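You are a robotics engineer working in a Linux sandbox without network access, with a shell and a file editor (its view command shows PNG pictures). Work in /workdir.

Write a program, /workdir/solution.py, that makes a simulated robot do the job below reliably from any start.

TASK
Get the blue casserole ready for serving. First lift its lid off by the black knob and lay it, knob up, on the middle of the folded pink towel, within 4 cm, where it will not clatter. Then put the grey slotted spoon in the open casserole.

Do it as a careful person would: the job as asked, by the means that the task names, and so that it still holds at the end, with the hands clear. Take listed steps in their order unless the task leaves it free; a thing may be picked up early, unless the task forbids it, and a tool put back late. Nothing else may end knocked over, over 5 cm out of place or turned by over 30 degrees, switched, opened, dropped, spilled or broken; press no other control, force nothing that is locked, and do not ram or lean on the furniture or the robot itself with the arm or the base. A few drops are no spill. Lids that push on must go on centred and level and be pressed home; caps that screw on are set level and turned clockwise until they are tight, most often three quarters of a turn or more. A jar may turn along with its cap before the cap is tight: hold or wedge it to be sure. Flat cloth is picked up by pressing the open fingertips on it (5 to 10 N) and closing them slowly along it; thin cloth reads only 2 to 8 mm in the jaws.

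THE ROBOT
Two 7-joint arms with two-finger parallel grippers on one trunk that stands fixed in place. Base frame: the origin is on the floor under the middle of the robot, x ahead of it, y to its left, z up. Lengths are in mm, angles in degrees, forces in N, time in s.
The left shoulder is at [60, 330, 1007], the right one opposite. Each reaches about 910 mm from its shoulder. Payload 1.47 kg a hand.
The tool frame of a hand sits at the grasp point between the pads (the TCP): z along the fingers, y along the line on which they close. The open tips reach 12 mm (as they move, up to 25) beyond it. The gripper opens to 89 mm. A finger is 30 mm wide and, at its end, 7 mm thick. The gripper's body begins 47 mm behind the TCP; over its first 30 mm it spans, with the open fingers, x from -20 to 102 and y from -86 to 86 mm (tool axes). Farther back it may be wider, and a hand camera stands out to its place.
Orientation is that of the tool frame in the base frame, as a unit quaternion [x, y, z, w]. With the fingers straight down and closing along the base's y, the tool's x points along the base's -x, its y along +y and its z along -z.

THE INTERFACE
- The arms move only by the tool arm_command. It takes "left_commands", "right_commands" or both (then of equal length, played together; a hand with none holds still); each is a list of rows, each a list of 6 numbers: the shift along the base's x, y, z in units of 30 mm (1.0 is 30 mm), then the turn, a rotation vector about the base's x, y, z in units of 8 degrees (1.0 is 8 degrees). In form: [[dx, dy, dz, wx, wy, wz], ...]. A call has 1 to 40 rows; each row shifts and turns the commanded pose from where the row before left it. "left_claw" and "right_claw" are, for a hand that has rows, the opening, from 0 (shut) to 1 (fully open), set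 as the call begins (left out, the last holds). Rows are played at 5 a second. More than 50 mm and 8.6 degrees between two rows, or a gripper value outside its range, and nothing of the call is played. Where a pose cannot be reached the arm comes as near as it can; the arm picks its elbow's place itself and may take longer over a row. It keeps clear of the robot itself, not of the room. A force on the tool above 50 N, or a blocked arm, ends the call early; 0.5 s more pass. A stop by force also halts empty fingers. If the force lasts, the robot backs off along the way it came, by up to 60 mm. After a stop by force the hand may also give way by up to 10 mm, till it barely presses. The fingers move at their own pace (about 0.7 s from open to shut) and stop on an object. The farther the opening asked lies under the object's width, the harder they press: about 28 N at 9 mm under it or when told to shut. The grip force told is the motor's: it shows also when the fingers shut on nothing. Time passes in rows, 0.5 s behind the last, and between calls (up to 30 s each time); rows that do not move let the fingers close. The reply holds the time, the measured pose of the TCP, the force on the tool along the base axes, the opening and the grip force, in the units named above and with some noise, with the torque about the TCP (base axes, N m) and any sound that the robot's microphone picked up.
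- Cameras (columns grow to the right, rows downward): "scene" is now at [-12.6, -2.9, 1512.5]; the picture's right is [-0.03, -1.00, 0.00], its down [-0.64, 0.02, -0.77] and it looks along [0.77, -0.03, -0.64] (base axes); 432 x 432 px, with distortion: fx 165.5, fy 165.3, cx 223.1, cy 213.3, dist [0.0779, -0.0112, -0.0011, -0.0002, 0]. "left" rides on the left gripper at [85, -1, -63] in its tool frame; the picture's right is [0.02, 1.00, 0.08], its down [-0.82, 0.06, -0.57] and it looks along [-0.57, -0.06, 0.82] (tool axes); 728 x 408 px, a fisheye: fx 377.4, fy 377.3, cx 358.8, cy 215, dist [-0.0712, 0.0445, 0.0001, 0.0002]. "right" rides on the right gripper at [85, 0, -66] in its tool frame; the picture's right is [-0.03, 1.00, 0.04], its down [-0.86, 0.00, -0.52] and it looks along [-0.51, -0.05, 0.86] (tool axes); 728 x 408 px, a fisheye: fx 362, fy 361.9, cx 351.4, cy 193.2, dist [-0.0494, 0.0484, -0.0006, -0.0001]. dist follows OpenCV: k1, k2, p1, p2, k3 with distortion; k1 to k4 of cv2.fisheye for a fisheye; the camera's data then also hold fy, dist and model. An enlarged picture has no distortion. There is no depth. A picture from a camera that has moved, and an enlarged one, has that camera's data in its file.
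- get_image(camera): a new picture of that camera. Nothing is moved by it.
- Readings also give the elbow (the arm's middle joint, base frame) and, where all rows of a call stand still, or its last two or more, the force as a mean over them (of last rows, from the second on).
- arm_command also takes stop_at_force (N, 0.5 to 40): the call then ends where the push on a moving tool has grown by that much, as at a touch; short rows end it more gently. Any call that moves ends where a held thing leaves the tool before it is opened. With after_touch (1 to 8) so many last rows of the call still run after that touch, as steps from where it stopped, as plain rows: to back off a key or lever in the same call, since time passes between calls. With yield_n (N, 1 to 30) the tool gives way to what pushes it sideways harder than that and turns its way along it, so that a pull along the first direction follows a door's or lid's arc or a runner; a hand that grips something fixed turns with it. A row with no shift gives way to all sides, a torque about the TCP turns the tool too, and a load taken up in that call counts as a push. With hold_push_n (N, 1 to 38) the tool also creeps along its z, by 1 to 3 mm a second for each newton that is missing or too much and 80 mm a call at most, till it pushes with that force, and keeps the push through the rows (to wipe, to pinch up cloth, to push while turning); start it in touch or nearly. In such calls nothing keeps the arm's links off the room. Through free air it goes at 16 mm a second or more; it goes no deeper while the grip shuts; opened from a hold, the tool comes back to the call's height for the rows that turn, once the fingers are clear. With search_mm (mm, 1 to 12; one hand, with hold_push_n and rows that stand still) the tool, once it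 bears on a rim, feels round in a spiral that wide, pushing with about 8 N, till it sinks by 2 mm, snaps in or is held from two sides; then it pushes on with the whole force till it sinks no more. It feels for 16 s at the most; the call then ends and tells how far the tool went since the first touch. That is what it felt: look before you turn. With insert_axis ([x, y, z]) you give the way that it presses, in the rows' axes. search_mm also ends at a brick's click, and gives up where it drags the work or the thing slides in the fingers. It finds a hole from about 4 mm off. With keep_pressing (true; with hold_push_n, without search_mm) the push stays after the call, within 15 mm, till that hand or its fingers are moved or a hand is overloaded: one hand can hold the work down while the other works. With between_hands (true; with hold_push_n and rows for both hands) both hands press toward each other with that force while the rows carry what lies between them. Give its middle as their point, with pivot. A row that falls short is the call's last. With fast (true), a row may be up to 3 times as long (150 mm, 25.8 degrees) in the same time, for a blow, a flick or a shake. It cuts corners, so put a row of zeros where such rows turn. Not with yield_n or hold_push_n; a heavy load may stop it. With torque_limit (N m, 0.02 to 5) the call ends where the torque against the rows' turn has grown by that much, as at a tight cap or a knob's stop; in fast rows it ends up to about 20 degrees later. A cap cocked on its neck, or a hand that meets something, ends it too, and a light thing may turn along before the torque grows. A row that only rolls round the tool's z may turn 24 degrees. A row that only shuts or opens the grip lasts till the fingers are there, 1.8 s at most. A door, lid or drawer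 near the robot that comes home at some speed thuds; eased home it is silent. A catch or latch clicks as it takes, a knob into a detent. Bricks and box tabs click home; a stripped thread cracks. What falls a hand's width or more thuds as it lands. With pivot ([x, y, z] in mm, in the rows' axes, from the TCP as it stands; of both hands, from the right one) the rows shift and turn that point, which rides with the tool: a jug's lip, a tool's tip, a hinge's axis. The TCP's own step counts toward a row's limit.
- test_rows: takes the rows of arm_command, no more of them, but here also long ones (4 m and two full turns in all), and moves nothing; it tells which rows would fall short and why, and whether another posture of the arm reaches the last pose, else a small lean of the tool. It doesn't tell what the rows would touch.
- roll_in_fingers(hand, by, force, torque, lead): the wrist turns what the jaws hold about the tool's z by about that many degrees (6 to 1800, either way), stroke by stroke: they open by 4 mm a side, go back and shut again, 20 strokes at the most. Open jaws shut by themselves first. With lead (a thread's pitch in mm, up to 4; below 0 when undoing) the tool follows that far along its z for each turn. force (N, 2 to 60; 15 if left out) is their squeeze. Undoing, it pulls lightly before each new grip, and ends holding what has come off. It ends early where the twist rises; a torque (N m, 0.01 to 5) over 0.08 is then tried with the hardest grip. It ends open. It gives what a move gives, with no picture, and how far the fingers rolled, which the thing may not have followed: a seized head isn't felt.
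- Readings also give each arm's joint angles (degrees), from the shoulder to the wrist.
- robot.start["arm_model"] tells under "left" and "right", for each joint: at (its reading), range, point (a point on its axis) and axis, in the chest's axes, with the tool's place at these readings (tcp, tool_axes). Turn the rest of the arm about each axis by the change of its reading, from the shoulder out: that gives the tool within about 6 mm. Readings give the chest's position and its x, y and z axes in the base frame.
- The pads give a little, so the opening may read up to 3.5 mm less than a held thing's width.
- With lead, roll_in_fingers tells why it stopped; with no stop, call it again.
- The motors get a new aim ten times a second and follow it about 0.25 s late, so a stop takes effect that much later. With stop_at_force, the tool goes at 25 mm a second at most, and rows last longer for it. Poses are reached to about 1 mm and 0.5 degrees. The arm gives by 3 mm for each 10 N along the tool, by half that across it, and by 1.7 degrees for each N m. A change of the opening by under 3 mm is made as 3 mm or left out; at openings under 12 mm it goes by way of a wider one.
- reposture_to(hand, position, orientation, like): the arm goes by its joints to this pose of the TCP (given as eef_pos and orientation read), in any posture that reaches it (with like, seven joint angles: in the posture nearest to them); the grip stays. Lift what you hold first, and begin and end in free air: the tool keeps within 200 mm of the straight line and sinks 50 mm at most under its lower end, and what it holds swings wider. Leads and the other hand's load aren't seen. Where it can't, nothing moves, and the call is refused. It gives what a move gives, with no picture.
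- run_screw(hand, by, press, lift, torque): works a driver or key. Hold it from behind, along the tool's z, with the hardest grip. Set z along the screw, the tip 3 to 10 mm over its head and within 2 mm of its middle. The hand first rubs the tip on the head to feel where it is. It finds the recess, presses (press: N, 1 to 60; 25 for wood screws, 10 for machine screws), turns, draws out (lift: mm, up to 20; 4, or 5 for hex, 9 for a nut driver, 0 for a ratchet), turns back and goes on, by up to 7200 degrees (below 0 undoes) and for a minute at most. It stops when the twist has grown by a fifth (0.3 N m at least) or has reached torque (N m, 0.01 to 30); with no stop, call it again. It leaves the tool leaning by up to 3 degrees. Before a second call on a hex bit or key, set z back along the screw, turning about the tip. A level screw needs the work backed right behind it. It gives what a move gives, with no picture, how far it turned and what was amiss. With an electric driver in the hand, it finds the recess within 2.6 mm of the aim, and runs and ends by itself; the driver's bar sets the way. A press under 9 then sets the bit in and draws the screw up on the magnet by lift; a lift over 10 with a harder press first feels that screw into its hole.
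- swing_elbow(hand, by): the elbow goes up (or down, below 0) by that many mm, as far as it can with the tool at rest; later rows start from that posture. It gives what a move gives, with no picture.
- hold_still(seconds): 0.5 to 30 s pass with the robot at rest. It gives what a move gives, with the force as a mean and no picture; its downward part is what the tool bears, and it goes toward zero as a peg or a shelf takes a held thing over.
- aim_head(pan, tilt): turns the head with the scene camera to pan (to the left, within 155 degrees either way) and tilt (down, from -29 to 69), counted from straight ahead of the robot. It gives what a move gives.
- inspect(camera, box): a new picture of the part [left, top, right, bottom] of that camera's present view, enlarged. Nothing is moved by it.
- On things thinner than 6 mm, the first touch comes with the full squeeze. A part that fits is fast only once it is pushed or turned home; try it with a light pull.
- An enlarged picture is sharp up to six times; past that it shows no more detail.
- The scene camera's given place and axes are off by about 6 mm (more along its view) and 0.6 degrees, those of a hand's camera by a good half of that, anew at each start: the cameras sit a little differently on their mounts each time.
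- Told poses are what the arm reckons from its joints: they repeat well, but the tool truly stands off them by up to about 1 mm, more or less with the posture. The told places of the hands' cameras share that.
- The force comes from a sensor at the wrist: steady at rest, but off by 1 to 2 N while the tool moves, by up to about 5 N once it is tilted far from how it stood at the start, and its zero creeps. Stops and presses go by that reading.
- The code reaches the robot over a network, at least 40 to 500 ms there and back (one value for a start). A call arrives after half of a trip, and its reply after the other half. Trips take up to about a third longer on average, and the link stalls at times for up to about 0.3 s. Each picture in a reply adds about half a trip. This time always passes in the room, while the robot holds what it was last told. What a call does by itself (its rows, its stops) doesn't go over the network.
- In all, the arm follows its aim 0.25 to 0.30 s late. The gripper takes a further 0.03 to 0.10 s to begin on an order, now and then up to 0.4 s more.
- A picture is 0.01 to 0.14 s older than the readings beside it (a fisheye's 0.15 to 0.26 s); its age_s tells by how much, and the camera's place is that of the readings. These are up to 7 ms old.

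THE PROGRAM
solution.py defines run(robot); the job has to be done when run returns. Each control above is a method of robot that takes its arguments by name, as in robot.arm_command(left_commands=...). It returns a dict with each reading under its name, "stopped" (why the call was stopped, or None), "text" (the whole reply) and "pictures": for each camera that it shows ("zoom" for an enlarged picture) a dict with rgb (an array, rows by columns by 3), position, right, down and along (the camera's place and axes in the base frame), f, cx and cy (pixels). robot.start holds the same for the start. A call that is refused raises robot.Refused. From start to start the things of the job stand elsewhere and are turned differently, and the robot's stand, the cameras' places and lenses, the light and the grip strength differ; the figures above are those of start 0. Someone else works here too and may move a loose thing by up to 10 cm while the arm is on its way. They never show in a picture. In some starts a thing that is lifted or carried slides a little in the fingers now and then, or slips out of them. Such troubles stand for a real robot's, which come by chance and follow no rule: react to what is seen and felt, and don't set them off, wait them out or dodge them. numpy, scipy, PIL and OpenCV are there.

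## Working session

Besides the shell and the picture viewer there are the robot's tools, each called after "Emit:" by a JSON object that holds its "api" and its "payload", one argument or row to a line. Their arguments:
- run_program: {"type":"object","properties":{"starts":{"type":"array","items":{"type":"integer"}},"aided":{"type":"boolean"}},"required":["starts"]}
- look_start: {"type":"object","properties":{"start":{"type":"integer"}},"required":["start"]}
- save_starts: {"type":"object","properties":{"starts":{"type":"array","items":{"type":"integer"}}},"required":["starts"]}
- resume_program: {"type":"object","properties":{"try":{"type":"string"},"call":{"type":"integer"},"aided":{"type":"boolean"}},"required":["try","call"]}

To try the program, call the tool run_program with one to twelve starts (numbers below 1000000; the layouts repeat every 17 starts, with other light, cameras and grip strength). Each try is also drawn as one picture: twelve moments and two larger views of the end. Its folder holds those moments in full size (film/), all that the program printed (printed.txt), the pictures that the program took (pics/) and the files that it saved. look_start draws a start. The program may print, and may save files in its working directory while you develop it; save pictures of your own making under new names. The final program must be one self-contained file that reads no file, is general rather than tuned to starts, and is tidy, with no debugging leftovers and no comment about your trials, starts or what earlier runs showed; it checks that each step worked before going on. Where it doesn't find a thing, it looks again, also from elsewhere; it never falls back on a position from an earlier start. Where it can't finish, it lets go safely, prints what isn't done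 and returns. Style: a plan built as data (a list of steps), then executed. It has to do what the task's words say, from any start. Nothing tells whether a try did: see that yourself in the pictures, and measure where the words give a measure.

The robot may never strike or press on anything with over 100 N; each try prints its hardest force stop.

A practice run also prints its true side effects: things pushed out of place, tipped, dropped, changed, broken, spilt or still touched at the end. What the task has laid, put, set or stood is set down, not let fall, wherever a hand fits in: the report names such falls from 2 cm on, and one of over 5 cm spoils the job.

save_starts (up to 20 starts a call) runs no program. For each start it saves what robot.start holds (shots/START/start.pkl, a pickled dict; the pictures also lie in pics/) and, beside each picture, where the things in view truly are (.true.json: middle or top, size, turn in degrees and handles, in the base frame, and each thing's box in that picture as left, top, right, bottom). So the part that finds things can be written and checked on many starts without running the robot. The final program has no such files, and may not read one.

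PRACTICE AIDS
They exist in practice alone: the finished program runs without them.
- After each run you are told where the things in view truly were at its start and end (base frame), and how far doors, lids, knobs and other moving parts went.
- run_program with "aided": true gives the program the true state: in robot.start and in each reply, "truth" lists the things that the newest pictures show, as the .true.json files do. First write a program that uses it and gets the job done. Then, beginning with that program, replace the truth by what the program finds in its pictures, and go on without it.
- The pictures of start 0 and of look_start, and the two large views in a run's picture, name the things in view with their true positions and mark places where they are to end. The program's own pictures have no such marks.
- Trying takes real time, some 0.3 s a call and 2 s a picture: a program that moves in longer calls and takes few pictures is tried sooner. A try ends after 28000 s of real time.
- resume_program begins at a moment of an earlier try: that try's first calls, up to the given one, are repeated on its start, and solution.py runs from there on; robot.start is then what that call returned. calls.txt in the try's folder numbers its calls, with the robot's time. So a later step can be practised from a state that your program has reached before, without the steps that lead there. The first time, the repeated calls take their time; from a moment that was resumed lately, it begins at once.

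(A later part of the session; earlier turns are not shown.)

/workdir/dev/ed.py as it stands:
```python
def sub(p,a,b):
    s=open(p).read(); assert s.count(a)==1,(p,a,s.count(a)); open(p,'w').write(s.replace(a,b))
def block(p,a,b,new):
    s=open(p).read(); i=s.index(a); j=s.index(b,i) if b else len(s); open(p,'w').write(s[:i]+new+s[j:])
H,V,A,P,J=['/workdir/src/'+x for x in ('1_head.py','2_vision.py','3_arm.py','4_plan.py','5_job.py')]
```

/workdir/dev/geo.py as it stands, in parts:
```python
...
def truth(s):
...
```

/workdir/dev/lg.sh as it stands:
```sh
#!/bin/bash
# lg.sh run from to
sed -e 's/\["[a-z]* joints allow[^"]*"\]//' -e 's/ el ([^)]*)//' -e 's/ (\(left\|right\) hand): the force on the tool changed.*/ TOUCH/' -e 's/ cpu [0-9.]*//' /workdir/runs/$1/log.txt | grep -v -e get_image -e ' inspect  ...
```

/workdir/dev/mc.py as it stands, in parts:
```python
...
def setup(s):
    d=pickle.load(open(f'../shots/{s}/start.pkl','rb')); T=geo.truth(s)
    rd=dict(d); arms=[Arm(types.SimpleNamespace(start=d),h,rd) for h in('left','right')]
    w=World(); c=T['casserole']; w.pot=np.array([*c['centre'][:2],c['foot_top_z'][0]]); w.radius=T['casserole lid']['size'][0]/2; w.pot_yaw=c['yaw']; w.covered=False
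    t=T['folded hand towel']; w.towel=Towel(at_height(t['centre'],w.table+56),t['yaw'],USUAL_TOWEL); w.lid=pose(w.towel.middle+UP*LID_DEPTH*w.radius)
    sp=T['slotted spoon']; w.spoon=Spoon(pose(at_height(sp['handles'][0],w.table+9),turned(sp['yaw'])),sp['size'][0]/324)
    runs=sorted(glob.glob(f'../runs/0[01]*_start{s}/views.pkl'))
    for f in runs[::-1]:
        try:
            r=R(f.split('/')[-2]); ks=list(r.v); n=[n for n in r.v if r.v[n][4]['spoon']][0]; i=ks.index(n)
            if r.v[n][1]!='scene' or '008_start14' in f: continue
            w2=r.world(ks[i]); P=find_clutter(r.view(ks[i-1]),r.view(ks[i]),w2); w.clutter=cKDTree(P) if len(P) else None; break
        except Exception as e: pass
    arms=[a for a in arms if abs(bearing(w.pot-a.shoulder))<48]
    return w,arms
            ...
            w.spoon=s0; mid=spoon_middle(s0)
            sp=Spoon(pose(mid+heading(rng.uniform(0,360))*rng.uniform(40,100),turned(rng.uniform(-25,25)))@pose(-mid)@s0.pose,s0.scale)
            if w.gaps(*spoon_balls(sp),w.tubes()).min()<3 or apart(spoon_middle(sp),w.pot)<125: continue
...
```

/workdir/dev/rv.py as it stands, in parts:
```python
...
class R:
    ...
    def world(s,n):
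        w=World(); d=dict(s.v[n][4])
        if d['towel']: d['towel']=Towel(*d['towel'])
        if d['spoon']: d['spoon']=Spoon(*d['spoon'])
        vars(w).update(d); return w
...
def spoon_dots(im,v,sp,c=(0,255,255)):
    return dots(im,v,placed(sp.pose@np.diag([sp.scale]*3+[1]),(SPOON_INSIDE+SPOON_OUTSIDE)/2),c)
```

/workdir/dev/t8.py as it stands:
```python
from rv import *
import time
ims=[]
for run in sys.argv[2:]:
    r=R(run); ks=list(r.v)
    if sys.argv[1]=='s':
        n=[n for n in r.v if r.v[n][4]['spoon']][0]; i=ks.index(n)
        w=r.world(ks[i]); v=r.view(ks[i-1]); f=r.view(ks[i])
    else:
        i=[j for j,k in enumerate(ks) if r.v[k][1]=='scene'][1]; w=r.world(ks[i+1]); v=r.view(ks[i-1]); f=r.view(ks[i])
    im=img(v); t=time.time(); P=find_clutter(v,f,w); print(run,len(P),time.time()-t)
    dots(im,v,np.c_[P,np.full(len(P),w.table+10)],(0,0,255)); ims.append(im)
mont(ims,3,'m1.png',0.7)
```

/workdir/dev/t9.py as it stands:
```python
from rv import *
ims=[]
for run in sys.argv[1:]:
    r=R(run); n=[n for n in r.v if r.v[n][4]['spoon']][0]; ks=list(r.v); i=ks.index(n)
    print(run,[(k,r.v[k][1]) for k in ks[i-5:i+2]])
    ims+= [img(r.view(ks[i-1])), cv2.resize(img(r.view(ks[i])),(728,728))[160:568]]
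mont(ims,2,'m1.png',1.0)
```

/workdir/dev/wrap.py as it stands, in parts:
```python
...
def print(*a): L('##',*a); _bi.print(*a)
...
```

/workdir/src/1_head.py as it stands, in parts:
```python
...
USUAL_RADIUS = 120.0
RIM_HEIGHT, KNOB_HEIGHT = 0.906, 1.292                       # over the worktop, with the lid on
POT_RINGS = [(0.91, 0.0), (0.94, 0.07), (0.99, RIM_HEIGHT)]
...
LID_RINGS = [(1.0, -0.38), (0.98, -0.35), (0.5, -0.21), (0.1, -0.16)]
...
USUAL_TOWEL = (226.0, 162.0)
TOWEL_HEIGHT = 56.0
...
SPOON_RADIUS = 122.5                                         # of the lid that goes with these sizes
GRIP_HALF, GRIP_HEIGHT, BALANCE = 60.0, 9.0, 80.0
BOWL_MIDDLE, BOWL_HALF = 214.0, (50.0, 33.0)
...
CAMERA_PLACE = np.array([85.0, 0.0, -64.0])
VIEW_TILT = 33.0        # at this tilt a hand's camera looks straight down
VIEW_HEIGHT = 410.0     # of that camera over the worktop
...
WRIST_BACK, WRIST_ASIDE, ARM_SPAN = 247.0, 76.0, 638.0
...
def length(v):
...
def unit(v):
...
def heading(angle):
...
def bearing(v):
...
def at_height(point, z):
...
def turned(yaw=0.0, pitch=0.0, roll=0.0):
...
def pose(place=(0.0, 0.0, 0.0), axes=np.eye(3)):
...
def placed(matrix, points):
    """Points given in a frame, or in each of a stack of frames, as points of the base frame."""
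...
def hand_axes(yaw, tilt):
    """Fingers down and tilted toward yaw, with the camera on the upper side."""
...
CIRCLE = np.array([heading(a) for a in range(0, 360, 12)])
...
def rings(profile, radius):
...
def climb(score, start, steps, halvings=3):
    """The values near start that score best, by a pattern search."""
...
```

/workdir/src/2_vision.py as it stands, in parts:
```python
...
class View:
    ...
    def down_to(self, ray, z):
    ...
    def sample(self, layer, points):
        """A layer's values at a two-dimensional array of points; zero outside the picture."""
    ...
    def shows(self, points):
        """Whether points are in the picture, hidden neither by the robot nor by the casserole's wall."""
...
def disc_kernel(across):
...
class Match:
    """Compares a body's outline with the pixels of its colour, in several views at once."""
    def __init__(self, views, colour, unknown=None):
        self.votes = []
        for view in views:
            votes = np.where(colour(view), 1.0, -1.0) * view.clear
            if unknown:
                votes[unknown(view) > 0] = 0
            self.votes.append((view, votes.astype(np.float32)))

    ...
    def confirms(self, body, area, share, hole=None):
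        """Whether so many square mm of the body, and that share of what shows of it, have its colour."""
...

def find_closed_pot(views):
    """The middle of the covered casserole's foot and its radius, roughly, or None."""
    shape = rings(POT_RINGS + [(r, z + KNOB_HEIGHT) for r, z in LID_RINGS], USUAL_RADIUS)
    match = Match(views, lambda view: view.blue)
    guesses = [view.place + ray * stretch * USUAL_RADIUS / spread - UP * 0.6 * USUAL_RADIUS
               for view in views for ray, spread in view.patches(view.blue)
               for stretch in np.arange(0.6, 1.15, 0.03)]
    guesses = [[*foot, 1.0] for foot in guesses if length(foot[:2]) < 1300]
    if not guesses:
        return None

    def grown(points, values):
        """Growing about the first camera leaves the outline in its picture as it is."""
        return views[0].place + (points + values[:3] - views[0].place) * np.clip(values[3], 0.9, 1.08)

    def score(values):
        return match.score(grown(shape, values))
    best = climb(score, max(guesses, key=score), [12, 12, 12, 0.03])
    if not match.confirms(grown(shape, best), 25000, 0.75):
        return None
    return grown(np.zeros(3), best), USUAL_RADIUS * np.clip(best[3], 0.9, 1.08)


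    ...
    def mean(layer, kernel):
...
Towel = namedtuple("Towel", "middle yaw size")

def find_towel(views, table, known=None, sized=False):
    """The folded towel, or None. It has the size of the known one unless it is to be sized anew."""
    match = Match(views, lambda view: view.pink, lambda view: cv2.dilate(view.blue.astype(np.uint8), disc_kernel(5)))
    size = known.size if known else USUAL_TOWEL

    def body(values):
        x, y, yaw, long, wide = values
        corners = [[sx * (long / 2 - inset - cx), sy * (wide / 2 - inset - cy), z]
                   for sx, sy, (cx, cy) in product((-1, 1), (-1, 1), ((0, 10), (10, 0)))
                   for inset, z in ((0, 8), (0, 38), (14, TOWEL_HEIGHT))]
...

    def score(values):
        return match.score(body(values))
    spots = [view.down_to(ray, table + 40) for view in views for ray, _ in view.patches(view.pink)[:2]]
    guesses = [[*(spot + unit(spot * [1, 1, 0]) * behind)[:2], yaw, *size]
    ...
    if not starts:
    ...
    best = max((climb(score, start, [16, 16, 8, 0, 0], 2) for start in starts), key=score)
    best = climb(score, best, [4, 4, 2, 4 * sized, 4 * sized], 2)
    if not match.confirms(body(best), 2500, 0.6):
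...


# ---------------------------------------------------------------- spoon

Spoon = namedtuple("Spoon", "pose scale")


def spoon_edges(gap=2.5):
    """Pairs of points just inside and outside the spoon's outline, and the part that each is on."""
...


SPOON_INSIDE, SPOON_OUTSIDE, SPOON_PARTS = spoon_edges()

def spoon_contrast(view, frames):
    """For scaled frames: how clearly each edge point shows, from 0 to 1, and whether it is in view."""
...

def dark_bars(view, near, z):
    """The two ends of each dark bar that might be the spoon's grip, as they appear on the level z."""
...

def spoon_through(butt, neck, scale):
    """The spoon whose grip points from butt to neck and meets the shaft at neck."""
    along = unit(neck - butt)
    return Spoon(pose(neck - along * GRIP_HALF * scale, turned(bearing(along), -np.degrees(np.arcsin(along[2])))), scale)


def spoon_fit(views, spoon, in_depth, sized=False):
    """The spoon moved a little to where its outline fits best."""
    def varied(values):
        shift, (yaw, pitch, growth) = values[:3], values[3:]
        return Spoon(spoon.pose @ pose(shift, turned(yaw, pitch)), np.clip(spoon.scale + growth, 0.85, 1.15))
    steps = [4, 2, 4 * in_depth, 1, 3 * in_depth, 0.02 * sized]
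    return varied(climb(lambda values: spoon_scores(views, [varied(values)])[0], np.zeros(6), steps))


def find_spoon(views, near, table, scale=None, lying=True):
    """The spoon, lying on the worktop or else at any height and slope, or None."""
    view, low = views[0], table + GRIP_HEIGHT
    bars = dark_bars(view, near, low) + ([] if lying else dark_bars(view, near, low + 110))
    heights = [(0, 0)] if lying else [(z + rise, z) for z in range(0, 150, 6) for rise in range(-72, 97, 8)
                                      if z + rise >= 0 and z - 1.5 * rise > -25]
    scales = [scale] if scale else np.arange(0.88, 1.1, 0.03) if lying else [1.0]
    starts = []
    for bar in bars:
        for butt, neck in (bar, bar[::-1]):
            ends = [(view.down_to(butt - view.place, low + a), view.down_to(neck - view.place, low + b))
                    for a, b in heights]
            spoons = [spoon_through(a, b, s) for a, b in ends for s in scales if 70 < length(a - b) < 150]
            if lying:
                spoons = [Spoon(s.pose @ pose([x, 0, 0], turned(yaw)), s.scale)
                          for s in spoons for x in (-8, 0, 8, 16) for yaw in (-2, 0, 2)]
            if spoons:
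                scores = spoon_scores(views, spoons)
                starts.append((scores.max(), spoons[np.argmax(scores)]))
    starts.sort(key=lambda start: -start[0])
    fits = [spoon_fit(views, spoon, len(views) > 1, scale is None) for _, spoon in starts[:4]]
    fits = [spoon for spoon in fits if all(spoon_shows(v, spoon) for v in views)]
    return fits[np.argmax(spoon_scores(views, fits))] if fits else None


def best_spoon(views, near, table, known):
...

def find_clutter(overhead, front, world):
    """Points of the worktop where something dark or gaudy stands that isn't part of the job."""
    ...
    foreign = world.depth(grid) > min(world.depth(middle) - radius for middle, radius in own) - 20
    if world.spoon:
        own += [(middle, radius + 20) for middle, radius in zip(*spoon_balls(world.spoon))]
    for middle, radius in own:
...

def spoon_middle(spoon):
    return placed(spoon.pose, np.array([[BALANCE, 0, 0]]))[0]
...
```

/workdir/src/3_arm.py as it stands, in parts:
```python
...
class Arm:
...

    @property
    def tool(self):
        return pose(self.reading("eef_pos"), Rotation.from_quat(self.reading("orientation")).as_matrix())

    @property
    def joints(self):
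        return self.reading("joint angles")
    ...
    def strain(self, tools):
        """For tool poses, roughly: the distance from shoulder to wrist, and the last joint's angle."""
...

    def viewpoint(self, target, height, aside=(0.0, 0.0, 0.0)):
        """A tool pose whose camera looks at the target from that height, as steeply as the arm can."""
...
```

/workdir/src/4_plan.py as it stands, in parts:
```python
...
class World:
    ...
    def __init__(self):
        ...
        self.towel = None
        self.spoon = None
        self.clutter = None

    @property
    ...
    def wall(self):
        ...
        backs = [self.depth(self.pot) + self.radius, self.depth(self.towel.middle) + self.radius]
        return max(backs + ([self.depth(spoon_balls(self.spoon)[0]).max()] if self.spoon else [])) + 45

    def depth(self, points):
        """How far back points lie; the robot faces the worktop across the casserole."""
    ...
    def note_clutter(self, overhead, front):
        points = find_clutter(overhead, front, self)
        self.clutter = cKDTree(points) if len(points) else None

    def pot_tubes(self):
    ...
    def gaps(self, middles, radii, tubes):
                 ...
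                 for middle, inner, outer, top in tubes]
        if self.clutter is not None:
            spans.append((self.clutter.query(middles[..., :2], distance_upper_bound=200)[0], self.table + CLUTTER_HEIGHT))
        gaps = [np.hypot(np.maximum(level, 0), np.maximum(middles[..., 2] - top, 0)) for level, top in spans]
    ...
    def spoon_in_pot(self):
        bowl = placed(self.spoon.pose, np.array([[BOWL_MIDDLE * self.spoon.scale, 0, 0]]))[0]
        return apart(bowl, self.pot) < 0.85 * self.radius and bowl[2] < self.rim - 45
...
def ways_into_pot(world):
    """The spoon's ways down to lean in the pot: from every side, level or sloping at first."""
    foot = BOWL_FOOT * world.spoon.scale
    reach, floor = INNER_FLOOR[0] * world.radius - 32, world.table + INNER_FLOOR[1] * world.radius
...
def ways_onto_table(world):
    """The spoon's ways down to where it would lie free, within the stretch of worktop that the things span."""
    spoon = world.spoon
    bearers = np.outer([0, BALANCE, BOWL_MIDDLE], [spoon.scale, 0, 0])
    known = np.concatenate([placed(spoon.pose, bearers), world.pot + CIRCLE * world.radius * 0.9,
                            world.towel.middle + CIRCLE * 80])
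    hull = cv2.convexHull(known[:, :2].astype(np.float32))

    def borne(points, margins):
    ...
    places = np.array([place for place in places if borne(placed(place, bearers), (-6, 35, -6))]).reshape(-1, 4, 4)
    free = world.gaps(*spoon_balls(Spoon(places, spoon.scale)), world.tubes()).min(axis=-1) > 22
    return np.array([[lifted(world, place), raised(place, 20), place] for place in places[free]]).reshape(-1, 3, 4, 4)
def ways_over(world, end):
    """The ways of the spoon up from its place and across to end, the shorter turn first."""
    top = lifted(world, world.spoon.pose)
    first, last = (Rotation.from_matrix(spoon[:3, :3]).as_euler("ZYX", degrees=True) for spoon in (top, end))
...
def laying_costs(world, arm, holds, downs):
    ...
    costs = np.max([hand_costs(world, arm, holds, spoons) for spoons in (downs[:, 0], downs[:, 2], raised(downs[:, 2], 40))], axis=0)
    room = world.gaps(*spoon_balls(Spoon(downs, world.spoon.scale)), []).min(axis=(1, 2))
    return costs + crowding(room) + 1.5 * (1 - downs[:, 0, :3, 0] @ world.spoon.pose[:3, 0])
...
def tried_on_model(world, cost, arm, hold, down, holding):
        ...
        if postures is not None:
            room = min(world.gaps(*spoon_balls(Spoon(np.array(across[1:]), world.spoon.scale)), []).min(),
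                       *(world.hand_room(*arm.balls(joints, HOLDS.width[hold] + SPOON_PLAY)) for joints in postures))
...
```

```bash
cd /workdir/dev && (python mc.py 25 0 1 2 3 4 5 6 7 > mc1.txt 2>&1 & python mc.py 25 8 9 10 11 12 13 14 15 16 > mc2.txt 2>&1; wait); cat mc1.txt mc2.txt | cut -c1-130 | awk '/^[0-9]/{n=0;print $1;next} {n++; if(n<=6 || /NONE|rror|line/)print}'
```

```text
0
      [716.5 353.2] l along   84 tilt -15 lean -12 flip 1 yaw -178-> 150 slope 32 room  17 cost 12 
1
2
      [665.4 334.7] l along   84 tilt -22 lean -12 flip 1 yaw  160-> 130 slope 31 room  17 cost 13 
3
      [628.6 368. ] l along   86 tilt  15 lean -12 flip 0 yaw   -4-> -50 slope  0 room  25 cost 9 
      [597.5 256.7] l along  -36 tilt  30 lean   0 flip 0 yaw  -10-> -10 slope  0 room  26 cost 9 
      [614.4 240.3] l along  -39 tilt  38 lean   0 flip 0 yaw  -26-> -30 slope 16 room  23 cost 11 
      [616.8 377.5] l along   86 tilt  22 lean -12 flip 0 yaw    4-> -20 slope  0 room   8 cost 21 
      [645.2 250.9] l along  -14 tilt  38 lean   0 flip 0 yaw  -42-> -30 slope 16 room  21 cost 8 
      [617.4 260.1] l along  -14 tilt  38 lean   0 flip 0 yaw  -23-> -20 slope 16 room  21 cost 8 
4
5
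      [902.4  93. ] l along  146 tilt -30 lean -12 flip 1 yaw  174-> 130 slope 31 room -13 cost 93 
      [823.   70.6] l along   86 tilt -30 lean  12 flip 1 yaw  137->-144 slope  0 room  22 cost 54 RELAY [788.7 100.8]
      [754.1 163. ] r along   86 tilt -30 lean -12 flip 1 yaw  177->-140 slope 31 room  17 cost 19 
      [869.6  79.8] r along   92 tilt -45 lean -12 flip 1 yaw  176->-120 slope 31 room -12 cost 78 
      [868.3  53. ] l along  146 tilt -30 lean -12 flip 1 yaw  137-> 130 slope 31 room -13 cost 93 
      [780.5 100. ] r along   86 tilt -30 lean -12 flip 1 yaw  174->-140 slope 31 room  17 cost 18 
6
      [670.6 272.5] l along   33 tilt  45 lean   0 flip 0 yaw   16-> -20 slope  0 room  27 cost 7 
      [604.2 235.1] l along   33 tilt  45 lean   0 flip 0 yaw   -2-> -20 slope  0 room  28 cost 7 
      [626.  309.4] l along  -39 tilt  38 lean   0 flip 0 yaw  -17-> -30 slope  0 room  28 cost 11 
      [631.  232.3] l along   33 tilt  45 lean   0 flip 0 yaw   21-> -20 slope  0 room  28 cost 7 
      [620.4 286.7] l along   33 tilt  45 lean   0 flip 0 yaw   -1-> -20 slope  0 room  28 cost 7 
      [638.3 284.5] l along   33 tilt  45 lean   0 flip 0 yaw  -11-> -30 slope  0 room  28 cost 7 
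7
8
      [708.9 318.1] l along  114 tilt -15 lean -12 flip 1 yaw  170-> 130 slope 31 room  23 cost 12 
      [862.2 326.1] l along   84 tilt -22 lean -12 flip 1 yaw -176-> 140 slope 31 room  24 cost 11 
      [760.7 357.1] l along  114 tilt -15 lean -12 flip 1 yaw -177-> 130 slope 31 room   6 cost 28 
      [757.6 353.7] l along   84 tilt -22 lean -12 flip 1 yaw -166-> 130 slope 31 room  26 cost 11 
      [871.4 403.4] l along  144 tilt -15 lean -12 flip 1 yaw -154-> 140 slope 31 room   5 cost 40 
      [853.9 337.7] l along   84 tilt -22 lean -12 flip 1 yaw -173-> 130 slope 31 room  21 cost 12 
9
10
      [733.4 176.8] l along  -34 tilt -30 lean   0 flip 0 yaw  174->-160 slope 31 room   9 cost 23 
      [725.9 182. ] l along  -11 tilt -22 lean  -0 flip 1 yaw  174-> 160 slope 31 room   3 cost 26 
11
12
      [622.6 209.3] l along   84 tilt  -7 lean  12 flip 0 yaw   27->  60 slope  0 room  23 cost 11 
      [619.7 192.9] l along  -45 tilt  53 lean   0 flip 0 yaw   15->   0 slope 16 room  10 cost 27 
13
14
15
      [568.5 195.5] l along  -34 tilt  22 lean   0 flip 0 yaw   22-> -20 slope  0 room  28 cost 8 
      [639.9 189.6] l along  116 tilt  22 lean  12 flip 0 yaw   40->  50 slope  0 room  31 cost 14 
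      [595.3 185.2] l along  146 tilt   7 lean -12 flip 1 yaw   24-> 130 slope 31 room  23 cost 19 
      [569.1 166.4] l along   84 tilt -22 lean  12 flip 0 yaw   35-> 100 slope 31 room  18 cost 13 
      [603.9 192.4] l along  146 tilt  15 lean -12 flip 1 yaw   23->  60 slope  0 room  24 cost 20 
      [597.8 188.8] l along   84 tilt  -7 lean  12 flip 0 yaw   32-> 110 slope 31 room  23 cost 12 
16
      [461.  758.8] l along  114 tilt -15 lean  12 flip 1 yaw -128-> 180 slope 31 room  21 cost 13 
      [549.2 756.9] l along  -11 tilt -15 lean  -0 flip 1 yaw -146->-160 slope 31 room  -9 cost 56 
      [515.6 731.8] l along  145 tilt   0 lean  12 flip 1 yaw -151-> 180 slope 31 room  19 cost 17 
      [532.1 736.5] l along  144 tilt  -7 lean  12 flip 1 yaw -148->-170 slope 31 room   4 cost 36 
      [481. 757.] l along  -36 tilt  -7 lean   0 flip 0 yaw -121-> -70 slope 16 room  11 cost 20 
      [448.8 706.9] l along  114 tilt -15 lean  12 flip 1 yaw -129-> 180 slope 31 room  23 cost 13 
```

```bash
cd /workdir && for r in runs/008_start*; do echo $r; grep -h -e 'best_spoon spoon' -e 'find_spoon spoon' $r/log.txt | sed -e 's/ cpu.*//' -e 's/ *\. //' | awk '{printf "%s %s %s %s | ", substr($1,1,1),$4,$5,$7} END{print ""}' | cut -c1-900; done; grep -h -A3 '< set_spoon_down' runs/008_start{0,1}/log.txt | head; dev/lg.sh 008_start14 1 45 | grep -v '^ *[0-9]'
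```

```text
runs/008_start0
f (-164.4,0.0,0.0) s0.96 0.74 | f (-163.3,0.0,0.0) s0.96 0.63 | f (-164.4,2.3,0.0) s1.00 0.84 | b (-164.4,2.3,0.0) s1.00 0.84 | b (-117.7,28.5,1.0) s1.00 0.78 | 
runs/008_start1
f (18.7,0.0,0.0) s1.01 0.57 | f (18.2,-0.4,-0.0) s1.00 0.84 | b (18.2,-0.4,-0.0) s1.00 0.84 | b (-29.9,27.9,-0.1) s1.00 0.80 | 
runs/008_start14
f (-29.9,-6.6,0.3) s1.15 0.44 | b (-29.9,-6.6,0.3) s1.15 0.44 | f (-30.2,-4.4,0.4) s1.15 0.44 | b (-29.9,-2.8,0.3) s1.15 0.44 | f (-51.2,-25.1,0.2) s1.15 0.62 | b (-51.2,-25.1,0.2) s1.15 0.62 | 
runs/008_start2
f (172.4,0.0,0.0) s0.98 0.82 | f (172.0,0.0,0.0) s0.98 0.73 | f (172.1,0.4,0.0) s0.99 0.85 | b (172.1,0.4,0.0) s0.99 0.85 | f (171.9,1.5,0.0) s0.99 0.85 | b (171.9,1.5,0.0) s0.99 0.85 | f (-75.4,0.8,-0.0) s0.99 0.86 | b (-75.4,0.8,-0.0) s0.99 0.86 | b (-18.9,29.6,0.7) s0.99 0.77 | 
runs/008_start3
f (-18.9,0.0,0.0) s1.01 0.78 | f (-19.2,0.0,0.0) s1.01 0.62 | f (-18.9,1.5,0.0) s1.03 0.82 | b (-18.9,1.5,0.0) s1.03 0.82 | b (-28.2,30.3,1.0) s1.03 0.73 | 
runs/008_start5
f (152.0,0.0,0.0) s1.01 0.84 | f (153.1,0.0,0.0) s1.01 0.70 | f (152.1,1.9,0.0) s1.05 0.89 | b (152.1,1.9,0.0) s1.05 0.89 | f (153.4,1.1,0.0) s1.05 0.89 | b (153.4,1.1,0.0) s1.05 0.89 | f (59.2,1.5,0.0) s1.05 0.87 | b (59.2,1.5,0.0) s1.05 0.87 | f (61.4,0.0,0.0) s1.05 0.73 | b (59.1,0.2,-0.2) s1.05 0.87 | f (38.4,2.2,0.0) s1.05 0.85 | b (38.4,2.2,0.0) s1.05 0.85 | f (38.6,0.8,0.0) s1.05 0.88 | b (38.6,0.8,0.0) s1.05 0.88 | f (39.0,3.0,-0.0) s1.05 0.81 | b (39.0,3.0,-0.0) s1.05 0.81 | f (32.7,1.9,0.0) s1.05 0.82 | b (32.7,1.9,0.0) s1.05 0.82 | b (-20.1,28.3,-0.1) s1.05 0.77 | 
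runs/008_start6
f (5.8,0.0,0.0) s1.00 0.68 | f (5.8,0.0,0.0) s1.00 0.67 | f (5.7,1.9,-0.0) s1.03 0.87 | b (5.7,1.9,-0.0) s1.03 0.87 | b (-31.9,28.0,-0.9) s1.03 0.70 | 
runs/008_start8
f (-171.5,0.0,0.0) s1.02 0.80 | f (-171.5,0.0,0.0) s1.02 0.71 | f (-171.6,0.4,0.0) s1.00 0.88 | b (-171.6,0.4,0.0) s1.00 0.88 | f (-171.6,0.0,0.0) s1.00 0.88 | b (-171.6,0.0,0.0) s1.00 0.88 | f (-171.6,0.0,0.0) s1.00 0.88 | b (-171.6,0.0,0.0) s1.00 0.88 | f (-171.7,0.4,0.0) s1.00 0.88 | b (-171.7,0.4,0.0) s1.00 0.88 | f (-171.6,0.4,0.0) s1.00 0.88 | b (-171.6,0.4,0.0) s1.00 0.88 | f (-171.8,0.4,0.0) s1.00 0.88 | b (-171.8,0.4,0.0) s1.00 0.88 | f (-171.7,0.8,0.0) s1.00 0.88 | b (-171.7,0.8,0.0) s1.00 0.88 | f (-171.6,0.4,0.0) s1.00 0.88 | b (-171.6,0.4,0.0) s1.00 0.88 | f (-171.7,1.5,0.0) s1.00 0.88 | b (-171.6,0.4,0.0) s1.00 0.88 | 
  < set_spoon_down  cpu 0.1
      EST  pot (634,-2,857) R117.5 y16 knob (670,-321,958) sl1 towel (670,-319,913) y-0 (225,166) spoon (707,124,994) (-120,31,-0) s1.00 off (-7,1,-0) (0,0,2) (0,0,-0)
      TRUE pot (631,-4) 859.0 R 116.5 y -163.0 knob (665,-320,965) sl 0 towel (667,-314,885) y 179.0 spoon (697,103,980) -118.0 29 [852.0, 1019.0]
>> spoon_in_pot
--
  < set_spoon_down  cpu 0.1
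      EST  pot (624,25,852) R123.2 y172 knob (654,-282,953) sl2 towel (655,-281,908) y4 (224,164) spoon (503,95,986) (-30,31,-0) s1.00 off (-13,-4,-1) (0,0,-2) (0,0,-1)
      TRUE pot (627,28) 853.0 R 122.5 y -8.0 knob (658,-281,963) sl 0 towel (661,-276,880) y -177.0 spoon (510,89,981) -30.0 29 [846.0, 1023.0]
>> spoon_in_pot
>> things_sighted
      . find_towel towel (691,228,913) y46 (226,162) 
  < things_sighted True
      EST  pot (557,487,857) R120.9 y0 knob (557,487,1014) sl0 towel (691,228,913) y46 (226,162) off (0,0,0) (0,0,0) (0,0,0)
      TRUE pot (547,482) 867.0 R 122.5 y -44.0 knob (547,482,1025) sl 0 towel (686,238,893) y -136.0 spoon (237,547,875) 72.0 0 [867.0, 890.0]
>> arms_deployed
  < arms_deployed False
>> deploy_arms
  < deploy_arms 
>> arms_deployed
  < arms_deployed True
>> lid_on_towel
      . knob_fit (551.9,483.2,1019.3) 
      . find_towel towel (691,235,915) y44 (226,165) 
      . find_towel towel (688,220,915) y42 (226,165) 
  < lid_on_towel False
      EST  pot (552,483,859) R123.9 y136 knob (552,483,1019) sl0 towel (691,235,915) y44 (226,165) off (4,16,0) (0,0,0) (0,0,0)
>> grip_knob
      . knob_fit (549.7,481.7,1019.3) 
  < grip_knob 
      EST  pot (550,482,865) R123.9 y136 knob (550,482,1025) sl0 towel (691,235,921) y44 (226,165) off (4,16,6) (0,0,6) (0,0,0)
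      TRUE pot (547,482) 867.0 R 122.5 y -44.0 knob (547,480,1025) sl 0 towel (686,238,893) y -136.0 spoon (237,547,875) 72.0 0 [867.0, 890.0]
>> lift_lid
  < lift_lid 
      EST  pot (550,482,865) R123.9 y136 knob (550,481,1056) sl0 towel (691,235,921) y44 (226,165) off (4,16,6) (0,0,6) (0,0,0)
      TRUE pot (547,482) 867.0 R 122.5 y -44.0 knob (548,480,1056) sl 1 towel (686,238,893) y -136.0 spoon (237,547,875) 72.0 0 [867.0, 890.0]
>> carry_lid
      . find_open_pot None 
      . find_towel towel (700,240,921) y41 (226,165) 
      . find_open_pot None 
```

```bash
cd /workdir/dev && python - <<'E'
import geo,os
for s in sorted(map(int,os.listdir('../shots'))):
    T=geo.truth(s); print(s,T['casserole lid']['size'][0],T['slotted spoon']['size'][0],T['folded hand towel']['size'][:2],end=' | ')
E
```

```text
0 233.0 308.0 [238.0, 176.0] | 1 245.0 324.0 [238.0, 176.0] | 2 240.0 318.0 [238.0, 176.0] | 3 246.0 326.0 [238.0, 176.0] | 4 245.0 324.0 [238.0, 176.0] | 5 248.0 328.0 [238.0, 176.0] | 6 245.0 324.0 [238.0, 176.0] | 7 227.0 300.0 [238.0, 176.0] | 8 245.0 324.0 [238.0, 176.0] | 9 242.0 320.0 [238.0, 176.0] | 10 245.0 324.0 [238.0, 176.0] | 11 245.0 324.0 [238.0, 176.0] | 12 229.0 303.0 [238.0, 176.0] | 13 237.0 314.0 [238.0, 176.0] | 14 245.0 324.0 [238.0, 176.0] | 15 245.0 324.0 [238.0, 176.0] | 16 245.0 324.0 [238.0, 176.0] | 17 233.0 308.0 [238.0, 176.0] | 18 245.0 324.0 [238.0, 176.0] | 19 240.0 318.0 [238.0, 176.0] | 22 248.0 328.0 [238.0, 176.0] | 25 245.0 324.0 [238.0, 176.0] | 29 229.0 303.0 [238.0, 176.0] | 31 245.0 324.0 [238.0, 176.0] | 33 245.0 324.0 [238.0, 176.0] | 1000 245.0 324.0 [238.0, 176.0] | 1001 245.0 324.0 [238.0, 176.0] | 1002 245.0 324.0 [238.0, 176.0] | 1003 233.0 308.0 [238.0, 176.0] | 500004 233.0 308.0 [238.0, 176.0] | 500005 245.0 324.0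 [238.0, 176.0] | 500006 240.0 318.0 [238.0, 176.0] | 500007 246.0 326.0 [238.0, 176.0] | 
```

```bash
cd /workdir/dev && python - <<'E'
from ed import *
# ---- vision
sub(V,'''Spoon = namedtuple("Spoon", "pose scale")


def spoon_edges''','def spoon_edges')
block(V,'def spoon_contrast','def dark_bars','''def spoon_contrast(view, spoons):
    """For poses of the spoon: how clearly each edge point shows, from 0 to 1, and whether it is in view."""
    inside, outside = (placed(np.array(spoons), points * view.world.scale) for points in (SPOON_INSIDE, SPOON_OUTSIDE))
    step = view.sample(view.tones, outside) - view.sample(view.tones, inside)
    darker = np.tanh(np.maximum(step[..., 3], 0) / 0.7)
    greyer = np.tanh((np.abs(step[..., 1]) + 2 * np.maximum(step[..., 0] - step[..., 2], 0)) / 0.35)
    return np.where(SPOON_PARTS == 0, darker, greyer), view.shows(inside) & view.shows(outside)


def spoon_scores(views, spoons):
    return np.mean([np.where(shown, contrast, 0.3).mean(axis=1)
                    for contrast, shown in (spoon_contrast(view, spoons) for view in views)], axis=0)


def spoon_shows(view, spoon):
    """Whether the black grip shows where it should, and the grey shaft and bowl as far as they are in view."""
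    contrast, shown = spoon_contrast(view, [spoon])
    grip, *others = (contrast[shown & (SPOON_PARTS == part)] for part in range(3))
    grey = [part.mean() for part in others if part.size >= 6]
    return shown.sum() >= 14 and (grip.size < 6 or grip.mean() > 0.5) and (not grey or np.mean(grey) > 0.42)


''')
block(V,'def spoon_through','def find_clutter','''def spoon_through(butt, neck, scale):
    """The spoon whose grip points from butt to neck and meets the shaft at neck."""
    along = unit(neck - butt)
    return pose(neck - along * GRIP_HALF * scale, turned(bearing(along), -np.degrees(np.arcsin(along[2]))))


def spoon_fit(views, spoon):
    """The spoon moved a little to where its outline fits best; one view leaves its height and slope alone."""
    def varied(values):
        return spoon @ pose(values[:3], turned(*values[3:]))
    steps = [4, 2, 4, 1, 3] if len(views) > 1 else [4, 2, 0, 1, 0]
    return varied(climb(lambda values: spoon_scores(views, [varied(values)])[0], np.zeros(5), steps))


def spoon_guesses(views, near, lying):
    """The likeliest poses of the spoon: lying on the worktop, or else at any height and slope."""
    view, world = views[0], views[0].world
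    low = world.table + GRIP_HEIGHT
    bars = dark_bars(view, near, low) + ([] if lying else dark_bars(view, near, low + 110))
    heights = [(0, 0)] if lying else [(z + rise, z) for z in range(0, 150, 6) for rise in range(-72, 97, 8)
                                      if z + rise >= 0 and z - 1.5 * rise > -25]
    guesses = []
    for butt, neck in bars + [bar[::-1] for bar in bars]:
        ends = [(view.down_to(butt - view.place, low + a), view.down_to(neck - view.place, low + b)) for a, b in heights]
        spoons = [spoon_through(a, b, world.scale) for a, b in ends if 70 < length(a - b) < 150]
        if lying:
            spoons = [spoon @ pose([x, 0, 0], turned(yaw)) for spoon in spoons for x in (-8, 0, 8, 16) for yaw in (-2, 0, 2)]
        if spoons:
            guesses.append(spoons[np.argmax(spoon_scores(views, spoons))])
    return sorted(guesses, key=lambda spoon: -spoon_scores(views, [spoon])[0])[:4]


def best_spoon(views, guesses, least):
    """The guess that fits best once it is refined, or None if none shows or reaches the least score."""
    fits = [spoon_fit(views, guess) for guess in guesses]
    fits = [spoon for spoon in fits if all(spoon_shows(view, spoon) for view in views)]
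    scores = spoon_scores(views, fits) if fits else [0]
    return fits[np.argmax(scores)] if max(scores) > least else None


def find_spoon(views, near):
    """The spoon from two views, or None. It is sought where it was and on the worktop, then at any slope."""
    known = views[0].world.spoon
    guesses = spoon_guesses(views, near, lying=True) + ([] if known is None else [known])
    spoon = best_spoon(views, guesses, 0.68)
    if spoon is None:
        guesses += spoon_guesses(views, near, lying=False) + spoon_guesses(views[::-1], near, lying=False)
        spoon = best_spoon(views, guesses, 0.6)
    return spoon


def spoon_middle(spoon):
    return spoon[:3, 3] + spoon[:3, 0] * BALANCE


def spoon_balls(spoons):
    along = [-50.0, -15, 20, 55, 95, 135, 195, 230]
    return placed(spoons, np.outer(along, [1, 0, 0])), np.array([12.0, 12, 11, 9, 7, 7, 33, 33])


# ---------------------------------------------------------------- other things

''')
s=open(V).read(); i=s.rindex('def spoon_middle'); open(V,'w').write(s[:i])
sub(V,'    if world.spoon:\n','    if world.spoon is not None:\n')
sub(V,'''def find_closed_pot(views):''','''def closed_pot(radius):
    return rings(POT_RINGS + [(r, z + KNOB_HEIGHT) for r, z in LID_RINGS], radius)


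def find_closed_pot(views):''')
sub(V,'''    shape = rings(POT_RINGS + [(r, z + KNOB_HEIGHT) for r, z in LID_RINGS], USUAL_RADIUS)
    match = Match(views, lambda view: view.blue)
''','''    shape, match = closed_pot(USUAL_RADIUS), Match(views, lambda view: view.blue)
''')
block(V,'def find_towel','    spots = [view.down_to','''def towel_body(towel):
    long, wide = np.array(towel.size) / 2
    corners = [[sx * (long - inset - cx), sy * (wide - inset - cy), z]
               for sx, sy, (cx, cy) in product((-1, 1), (-1, 1), ((0, 10), (10, 0)))
               for inset, z in ((0, -48), (0, -18), (14, 0))]
    return placed(pose(towel.middle, turned(towel.yaw)), np.array(corners))


def towel_match(views):
    return Match(views, lambda view: view.pink, lambda view: binary_dilation(view.blue, disc_kernel(5)))


def find_towel(views, table, known=None, sized=False):
    """The folded towel, or None. It has the size of the known one unless it is to be sized anew."""
    match, size = towel_match(views), known.size if known else USUAL_TOWEL

    def towel(values):
        return Towel(at_height(values, table + TOWEL_HEIGHT), values[2], tuple(values[3:]))

    def score(values):
        return match.score(towel_body(towel(values)))
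''')
block(V,'    best = climb(score, best, [4, 4, 2, 4 * sized','# ---------------------------------------------------------------- spoon','''    best = towel(climb(score, best, [4, 4, 2, 4 * sized, 4 * sized], 2))
    return best if match.confirms(towel_body(best), 2500, 0.6) else None


def view_error(view, world):
    """How far the covered casserole and the towel stand from where this view shows them."""
    bodies = [(Match([view], lambda view: view.blue), closed_pot(world.radius) + world.pot),
              (towel_match([view]), towel_body(world.towel))]
    error = climb(lambda shift: sum(match.score(body - shift) for match, body in bodies), np.zeros(3), [4, 4, 0], 2)
    return error * (length(error) < 30)


''')
sub(V,'votes[unknown(view) > 0] = 0','votes[unknown(view)] = 0')
# ---- arm
block(A,'    def viewpoint',None,'''    def viewpoint(self, target, world):
        """A tool pose whose camera looks down at the target, as steeply as the arm's reach and the shelf allow."""
        yaw, height = bearing(target - self.shoulder), world.table + VIEW_HEIGHT
        for tilt in np.arange(VIEW_TILT, 75, 3):
            camera = at_height(target - heading(yaw) * (height - target[2]) * np.tan(np.radians(tilt - VIEW_TILT)), height)
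            tool = pose(camera, hand_axes(yaw, tilt)) @ pose(-CAMERA_PLACE)
            if self.strain(tool)[0] < ARM_SPAN - 18 and world.depth(camera) < world.wall - 150:
                break
        return tool


''')
# ---- plan
s=open(P).read()
s=s.replace('world.spoon.pose','world.spoon').replace('self.spoon.pose','self.spoon').replace('self.spoon.scale','self.scale')
s=s.replace('Spoon(downs, world.spoon.scale)','downs').replace('Spoon(np.array(across[1:]), world.spoon.scale)','np.array(across[1:])').replace('Spoon(places, spoon.scale)','places').replace('world.spoon.scale','world.scale')
s=s.replace('if self.spoon else []','if self.spoon is not None else []')
open(P,'w').write(s)
sub(P,'''    spoon = world.spoon
    bearers = np.outer([0, BALANCE, BOWL_MIDDLE], [spoon.scale, 0, 0])
    known = np.concatenate([placed(spoon.pose, bearers), world.pot + CIRCLE * world.radius * 0.9,
                            world.towel.middle + CIRCLE * 80])
    hull = cv2.convexHull(known[:, :2].astype(np.float32))
''','''    bearers = np.outer([0, BALANCE, BOWL_MIDDLE], [world.scale, 0, 0])
    known = np.vstack([placed(world.spoon, bearers), world.pot + CIRCLE * world.radius * 0.9, world.towel.middle + CIRCLE * 80])
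    hull = cv2.convexHull(np.vstack([known[:, :2], world.clutter.data]).astype(np.float32))
''')
sub(P,'        self.clutter = None\n','        self.clutter = cKDTree(np.zeros((0, 2)))\n')
sub(P,'''        points = find_clutter(overhead, front, self)
        self.clutter = cKDTree(points) if len(points) else None
''','''        self.clutter = cKDTree(find_clutter(overhead, front, self))
''')
sub(P,'''        if self.clutter is not None:
            spans.append(''','''        spans.append(''')
sub(P,'''    @property
    def knob(self):''','''    @property
    def scale(self):
        return self.radius / SPOON_RADIUS

    @property
    def knob(self):''')
E
./build.sh
python - <<'E'
from ed import *
sub('rv.py',"if d['spoon']: d['spoon']=Spoon(*d['spoon'])","if isinstance(d['spoon'],tuple): d['spoon']=d['spoon'][0]\n        if d['clutter'] is None: del d['clutter']")
sub('rv.py',"sp.pose@np.diag([sp.scale]*3+[1])","sp@np.diag([v.world.scale]*3+[1])")
for f in('mc.py','t8.py','t9.py','t10.py'):
    s=open(f).read().replace("if r.v[n][4]['spoon']]","if r.v[n][4]['spoon'] is not None]").replace('.pose[','[').replace('s0.pose,s0.scale)','s0)').replace('sp=Spoon(pose','sp=(pose').replace("w.spoon=Spoon(pose(at_height(sp['handles'][0],w.table+9),turned(sp['yaw'])),sp['size'][0]/324)","w.spoon=pose(at_height(sp['handles'][0],w.table+9),turned(sp['yaw']))").replace("cKDTree(P) if len(P) else None","cKDTree(P)")
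    open(f,'w').write(s)
E
cat > t11.py <<'E'
# stereo spoon finder on all recorded pairs, with and without the known pose
from rv import *
import time
def E(sp): return 'None' if sp is None else '%s %s'%(sp[:3,3],Rotation.from_matrix(sp[:3,:3]).as_euler('ZYX',degrees=True)[:2])
for run in sys.argv[1:]:
    r=R(run); ks=list(r.v); last=None
    for a,b in zip(ks,ks[1:]):
        if not(b-a==2 and r.v[a][1]==r.v[b][1]!='scene' and not r.v[a][4]['covered']): continue
        vs=[r.view(a),r.view(b)]
        if not 60<length(vs[0].place-vs[1].place)<100 or vs[0].place[2]<vs[0].world.table+350: continue
        T=r.truth(b).get('slotted spoon'); key=(str(T and T['handles']),tuple(np.rint(vs[0].place/30)))
        if key==last: continue
        last=key
        near=vs[0].down_to(vs[0].axes[2],vs[0].world.table)
        for v in vs: v.world.spoon=None
        t=time.time(); sp=find_spoon(vs,near)
        print(run,a,'near',near[:2].round(),'TRUE',T and (T['handles'][0],T['yaw'],T['tilt']),'|', 'None' if sp is None else '%s %s %.2f'%(sp[:3,3]-(T['handles'][0] if T else 0),E(sp).split('] ')[1],spoon_scores(vs,[sp])[0]),'%.1fs'%(time.time()-t))
E
python t11.py 008_start{0,1,2,3,5,6,8,14}
```

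```text
008_start0 35 near [ 682. -338.] TRUE ([711.0, 287.0, 867.0], -164.0, 0) | None 1.5s
008_start0 44 near [620. 249.] TRUE ([711.0, 287.0, 867.0], -164.0, 0) | [ 2.2 -0.3  6.2] [-164.3    0.8] 0.85 0.4s
008_start0 65 near [654.  54.] TRUE ([697.0, 103.0, 980.0], -118.0, 29) | None 1.5s
008_start0 70 near [ 683. -339.] TRUE ([697.0, 103.0, 980.0], -118.0, 29) | None 1.4s
008_start1 37 near [ 693. -307.] TRUE ([476.0, 211.0, 862.0], 18.0, 0) | None 1.7s
008_start1 46 near [555. 167.] TRUE ([476.0, 211.0, 862.0], 18.0, 0) | [ 3.1 -0.6 -0.4] [18.3  0. ] 0.84 0.3s
008_start1 67 near [570. -12.] TRUE ([510.0, 89.0, 981.0], -30.0, 29) | None 2.1s
008_start1 72 near [ 695. -308.] TRUE ([510.0, 89.0, 981.0], -30.0, 29) | None 1.6s
008_start2 36 near [ 680. -282.] TRUE ([690.0, 267.0, 871.0], 172.0, 0) | None 1.5s
008_start2 45 near [608. 216.] TRUE ([690.0, 267.0, 871.0], 172.0, 0) | [-3.1 -0.6  4.4] [172.1   0.4] 0.84 0.4s
008_start2 54 near [609. 215.] TRUE ([783.0, 253.0, 871.0], 172.0, 0) | [-4.3 -1.1  1.4] [171.8   0.4] 0.85 0.3s
008_start2 69 near [568.  67.] TRUE ([561.0, 215.0, 871.0], -75.0, 17) | [-2.5 -4.1  3.9] [-75.4   0.8] 0.86 0.2s
008_start2 90 near [699.  26.] TRUE ([661.0, 105.0, 988.0], -19.0, 33) | None 1.5s
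008_start2 95 near [ 679. -283.] TRUE ([661.0, 105.0, 988.0], -19.0, 33) | None 2.3s
008_start3 43 near [ 649. -293.] TRUE ([643.0, 315.0, 865.0], -19.0, 0) | None 1.2s
008_start3 52 near [746. 258.] TRUE ([643.0, 315.0, 865.0], -19.0, 0) | [-4.7 -5.4  2.4] [-18.9   0.8] 0.82 0.4s
008_start3 73 near [586.  60.] TRUE ([518.0, 116.0, 984.0], -28.0, 33) | [-6.7 -2.4 -8.2] [-28.1  27. ] 0.74 2.3s
008_start3 78 near [ 647. -291.] TRUE ([518.0, 116.0, 984.0], -28.0, 33) | None 1.3s
008_start5 37 near [ 618. -420.] TRUE ([832.0, 137.0, 866.0], 152.0, 0) | None 1.2s
008_start5 46 near [789. 109.] TRUE ([832.0, 137.0, 866.0], 152.0, 0) | [-1.6  3.7  9.3] [152.1   0. ] 0.89 0.4s
008_start5 61 near [790. 108.] TRUE ([856.0, 122.0, 866.0], 154.0, 0) | [-1.9  3.7  1.8] [153.3   0. ] 0.88 0.3s
008_start5 82 near [663. -30.] TRUE ([608.0, -22.0, 866.0], 60.0, 0) | [9.1 0.5 3.8] [61.5 -1.5] 0.72 0.4s
008_start5 103 near [653. -31.] TRUE ([598.0, -28.0, 866.0], 59.0, 0) | [8.4 0.6 8.8] [61.3  0. ] 0.73 0.4s
008_start5 121 near [643. -37.] TRUE ([545.0, -13.0, 866.0], 39.0, 0) | [3.4 5.6 3.8] [38.2 -1.5] 0.85 0.4s
008_start5 136 near [609. -40.] TRUE ([542.0, -13.0, 866.0], 39.0, 0) | [3.1 5.1 4.8] [38.6  0. ] 0.88 0.4s
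008_start5 151 near [621. -42.] TRUE ([514.0, -33.0, 866.0], 39.0, 0) | [ 8.6 -2.  -3.2] [41.4 -3. ] 0.73 0.4s
008_start5 166 near [579. -68.] TRUE ([472.0, -33.0, 864.0], 33.0, 3) | [5.4 4.8 9.8] [33.6  2.1] 0.77 1.9s
008_start5 170 near [498. -19.] TRUE ([472.0, -33.0, 864.0], 33.0, 3) | [2.2 6.  9.3] [32.8  1.1] 0.81 0.3s
008_start5 191 near [ 724. -171.] TRUE ([667.0, -79.0, 986.0], -20.0, 31) | None 1.6s
008_start5 196 near [ 620. -415.] TRUE ([667.0, -79.0, 986.0], -20.0, 31) | None 1.7s
008_start6 37 near [ 745. -310.] TRUE ([656.0, 201.0, 873.0], 6.0, 0) | None 1.6s
008_start6 46 near [732. 178.] TRUE ([656.0, 201.0, 873.0], 6.0, 0) | [5.9 4.4 4.1] [ 5.6 -0.8] 0.87 0.5s
008_start6 67 near [677. -22.] TRUE ([649.0, 35.0, 992.0], -31.0, 29) | None 1.8s
008_start6 72 near [ 743. -314.] TRUE ([649.0, 35.0, 992.0], -31.0, 29) | None 1.9s
008_start8 37 near [ 733. -359.] TRUE ([806.0, 350.0, 870.0], -172.0, 0) | None 1.5s
008_start8 46 near [724. 293.] TRUE ([806.0, 350.0, 870.0], -172.0, 0) | [ 0.7 -0.7  1.2] [-171.8    1.5] 0.88 0.4s
008_start14 36 near [739. 163.] TRUE ([237.0, 547.0, 875.0], 72.0, 0) | None 1.6s
008_start14 43 near [629. 458.] TRUE ([237.0, 547.0, 875.0], 72.0, 0) | None 2.0s
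008_start14 47 near [1197.  184.] TRUE ([237.0, 547.0, 875.0], 72.0, 0) | None 1.6s
008_start14 51 near [541. 428.] TRUE ([237.0, 547.0, 875.0], 72.0, 0) | None 1.8s
008_start14 55 near [712. 483.] TRUE ([237.0, 547.0, 875.0], 72.0, 0) | None 1.8s
008_start14 59 near [629. 457.] TRUE ([237.0, 547.0, 875.0], 72.0, 0) | None 2.2s
008_start14 63 near [1185.  187.] TRUE ([237.0, 547.0, 875.0], 72.0, 0) | None 1.8s
008_start14 67 near [597. 733.] TRUE ([237.0, 547.0, 875.0], 72.0, 0) | [ 67.7 472.7 131.7] [-50.5 -23.6] 0.61 2.3s
008_start14 71 near [ 410. 1014.] TRUE ([237.0, 547.0, 875.0], 72.0, 0) | None 1.9s
008_start14 80 near [372. 918.] TRUE ([237.0, 547.0, 875.0], 72.0, 0) | None 1.7s
008_start14 86 near [ 408. 1007.] TRUE ([237.0, 547.0, 875.0], 72.0, 0) | None 1.9s
008_start14 90 near [370. 920.] TRUE ([237.0, 547.0, 875.0], 72.0, 0) | None 1.6s
008_start14 96 near [ 409. 1006.] TRUE ([237.0, 547.0, 875.0], 72.0, 0) | None 1.6s
008_start14 100 near [371. 918.] TRUE ([237.0, 547.0, 875.0], 72.0, 0) | None 1.9s
008_start14 106 near [ 407. 1005.] TRUE ([237.0, 547.0, 875.0], 72.0, 0) | None 1.8s
008_start14 110 near [369. 920.] TRUE ([237.0, 547.0, 875.0], 72.0, 0) | None 1.6s
008_start14 116 near [ 406. 1006.] TRUE ([237.0, 547.0, 875.0], 72.0, 0) | None 1.6s
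008_start14 120 near [372. 919.] TRUE ([237.0, 547.0, 875.0], 72.0, 0) | None 1.9s
008_start14 126 near [ 407. 1005.] TRUE ([237.0, 547.0, 875.0], 72.0, 0) | None 1.9s
008_start14 130 near [370. 919.] TRUE ([237.0, 547.0, 875.0], 72.0, 0) | None 1.3s
008_start14 136 near [ 408. 1006.] TRUE ([237.0, 547.0, 875.0], 72.0, 0) | None 1.9s
008_start14 140 near [370. 921.] TRUE ([237.0, 547.0, 875.0], 72.0, 0) | None 1.8s
008_start14 146 near [ 408. 1006.] TRUE ([237.0, 547.0, 875.0], 72.0, 0) | None 1.9s
008_start14 150 near [369. 919.] TRUE ([237.0, 547.0, 875.0], 72.0, 0) | None 1.2s
```

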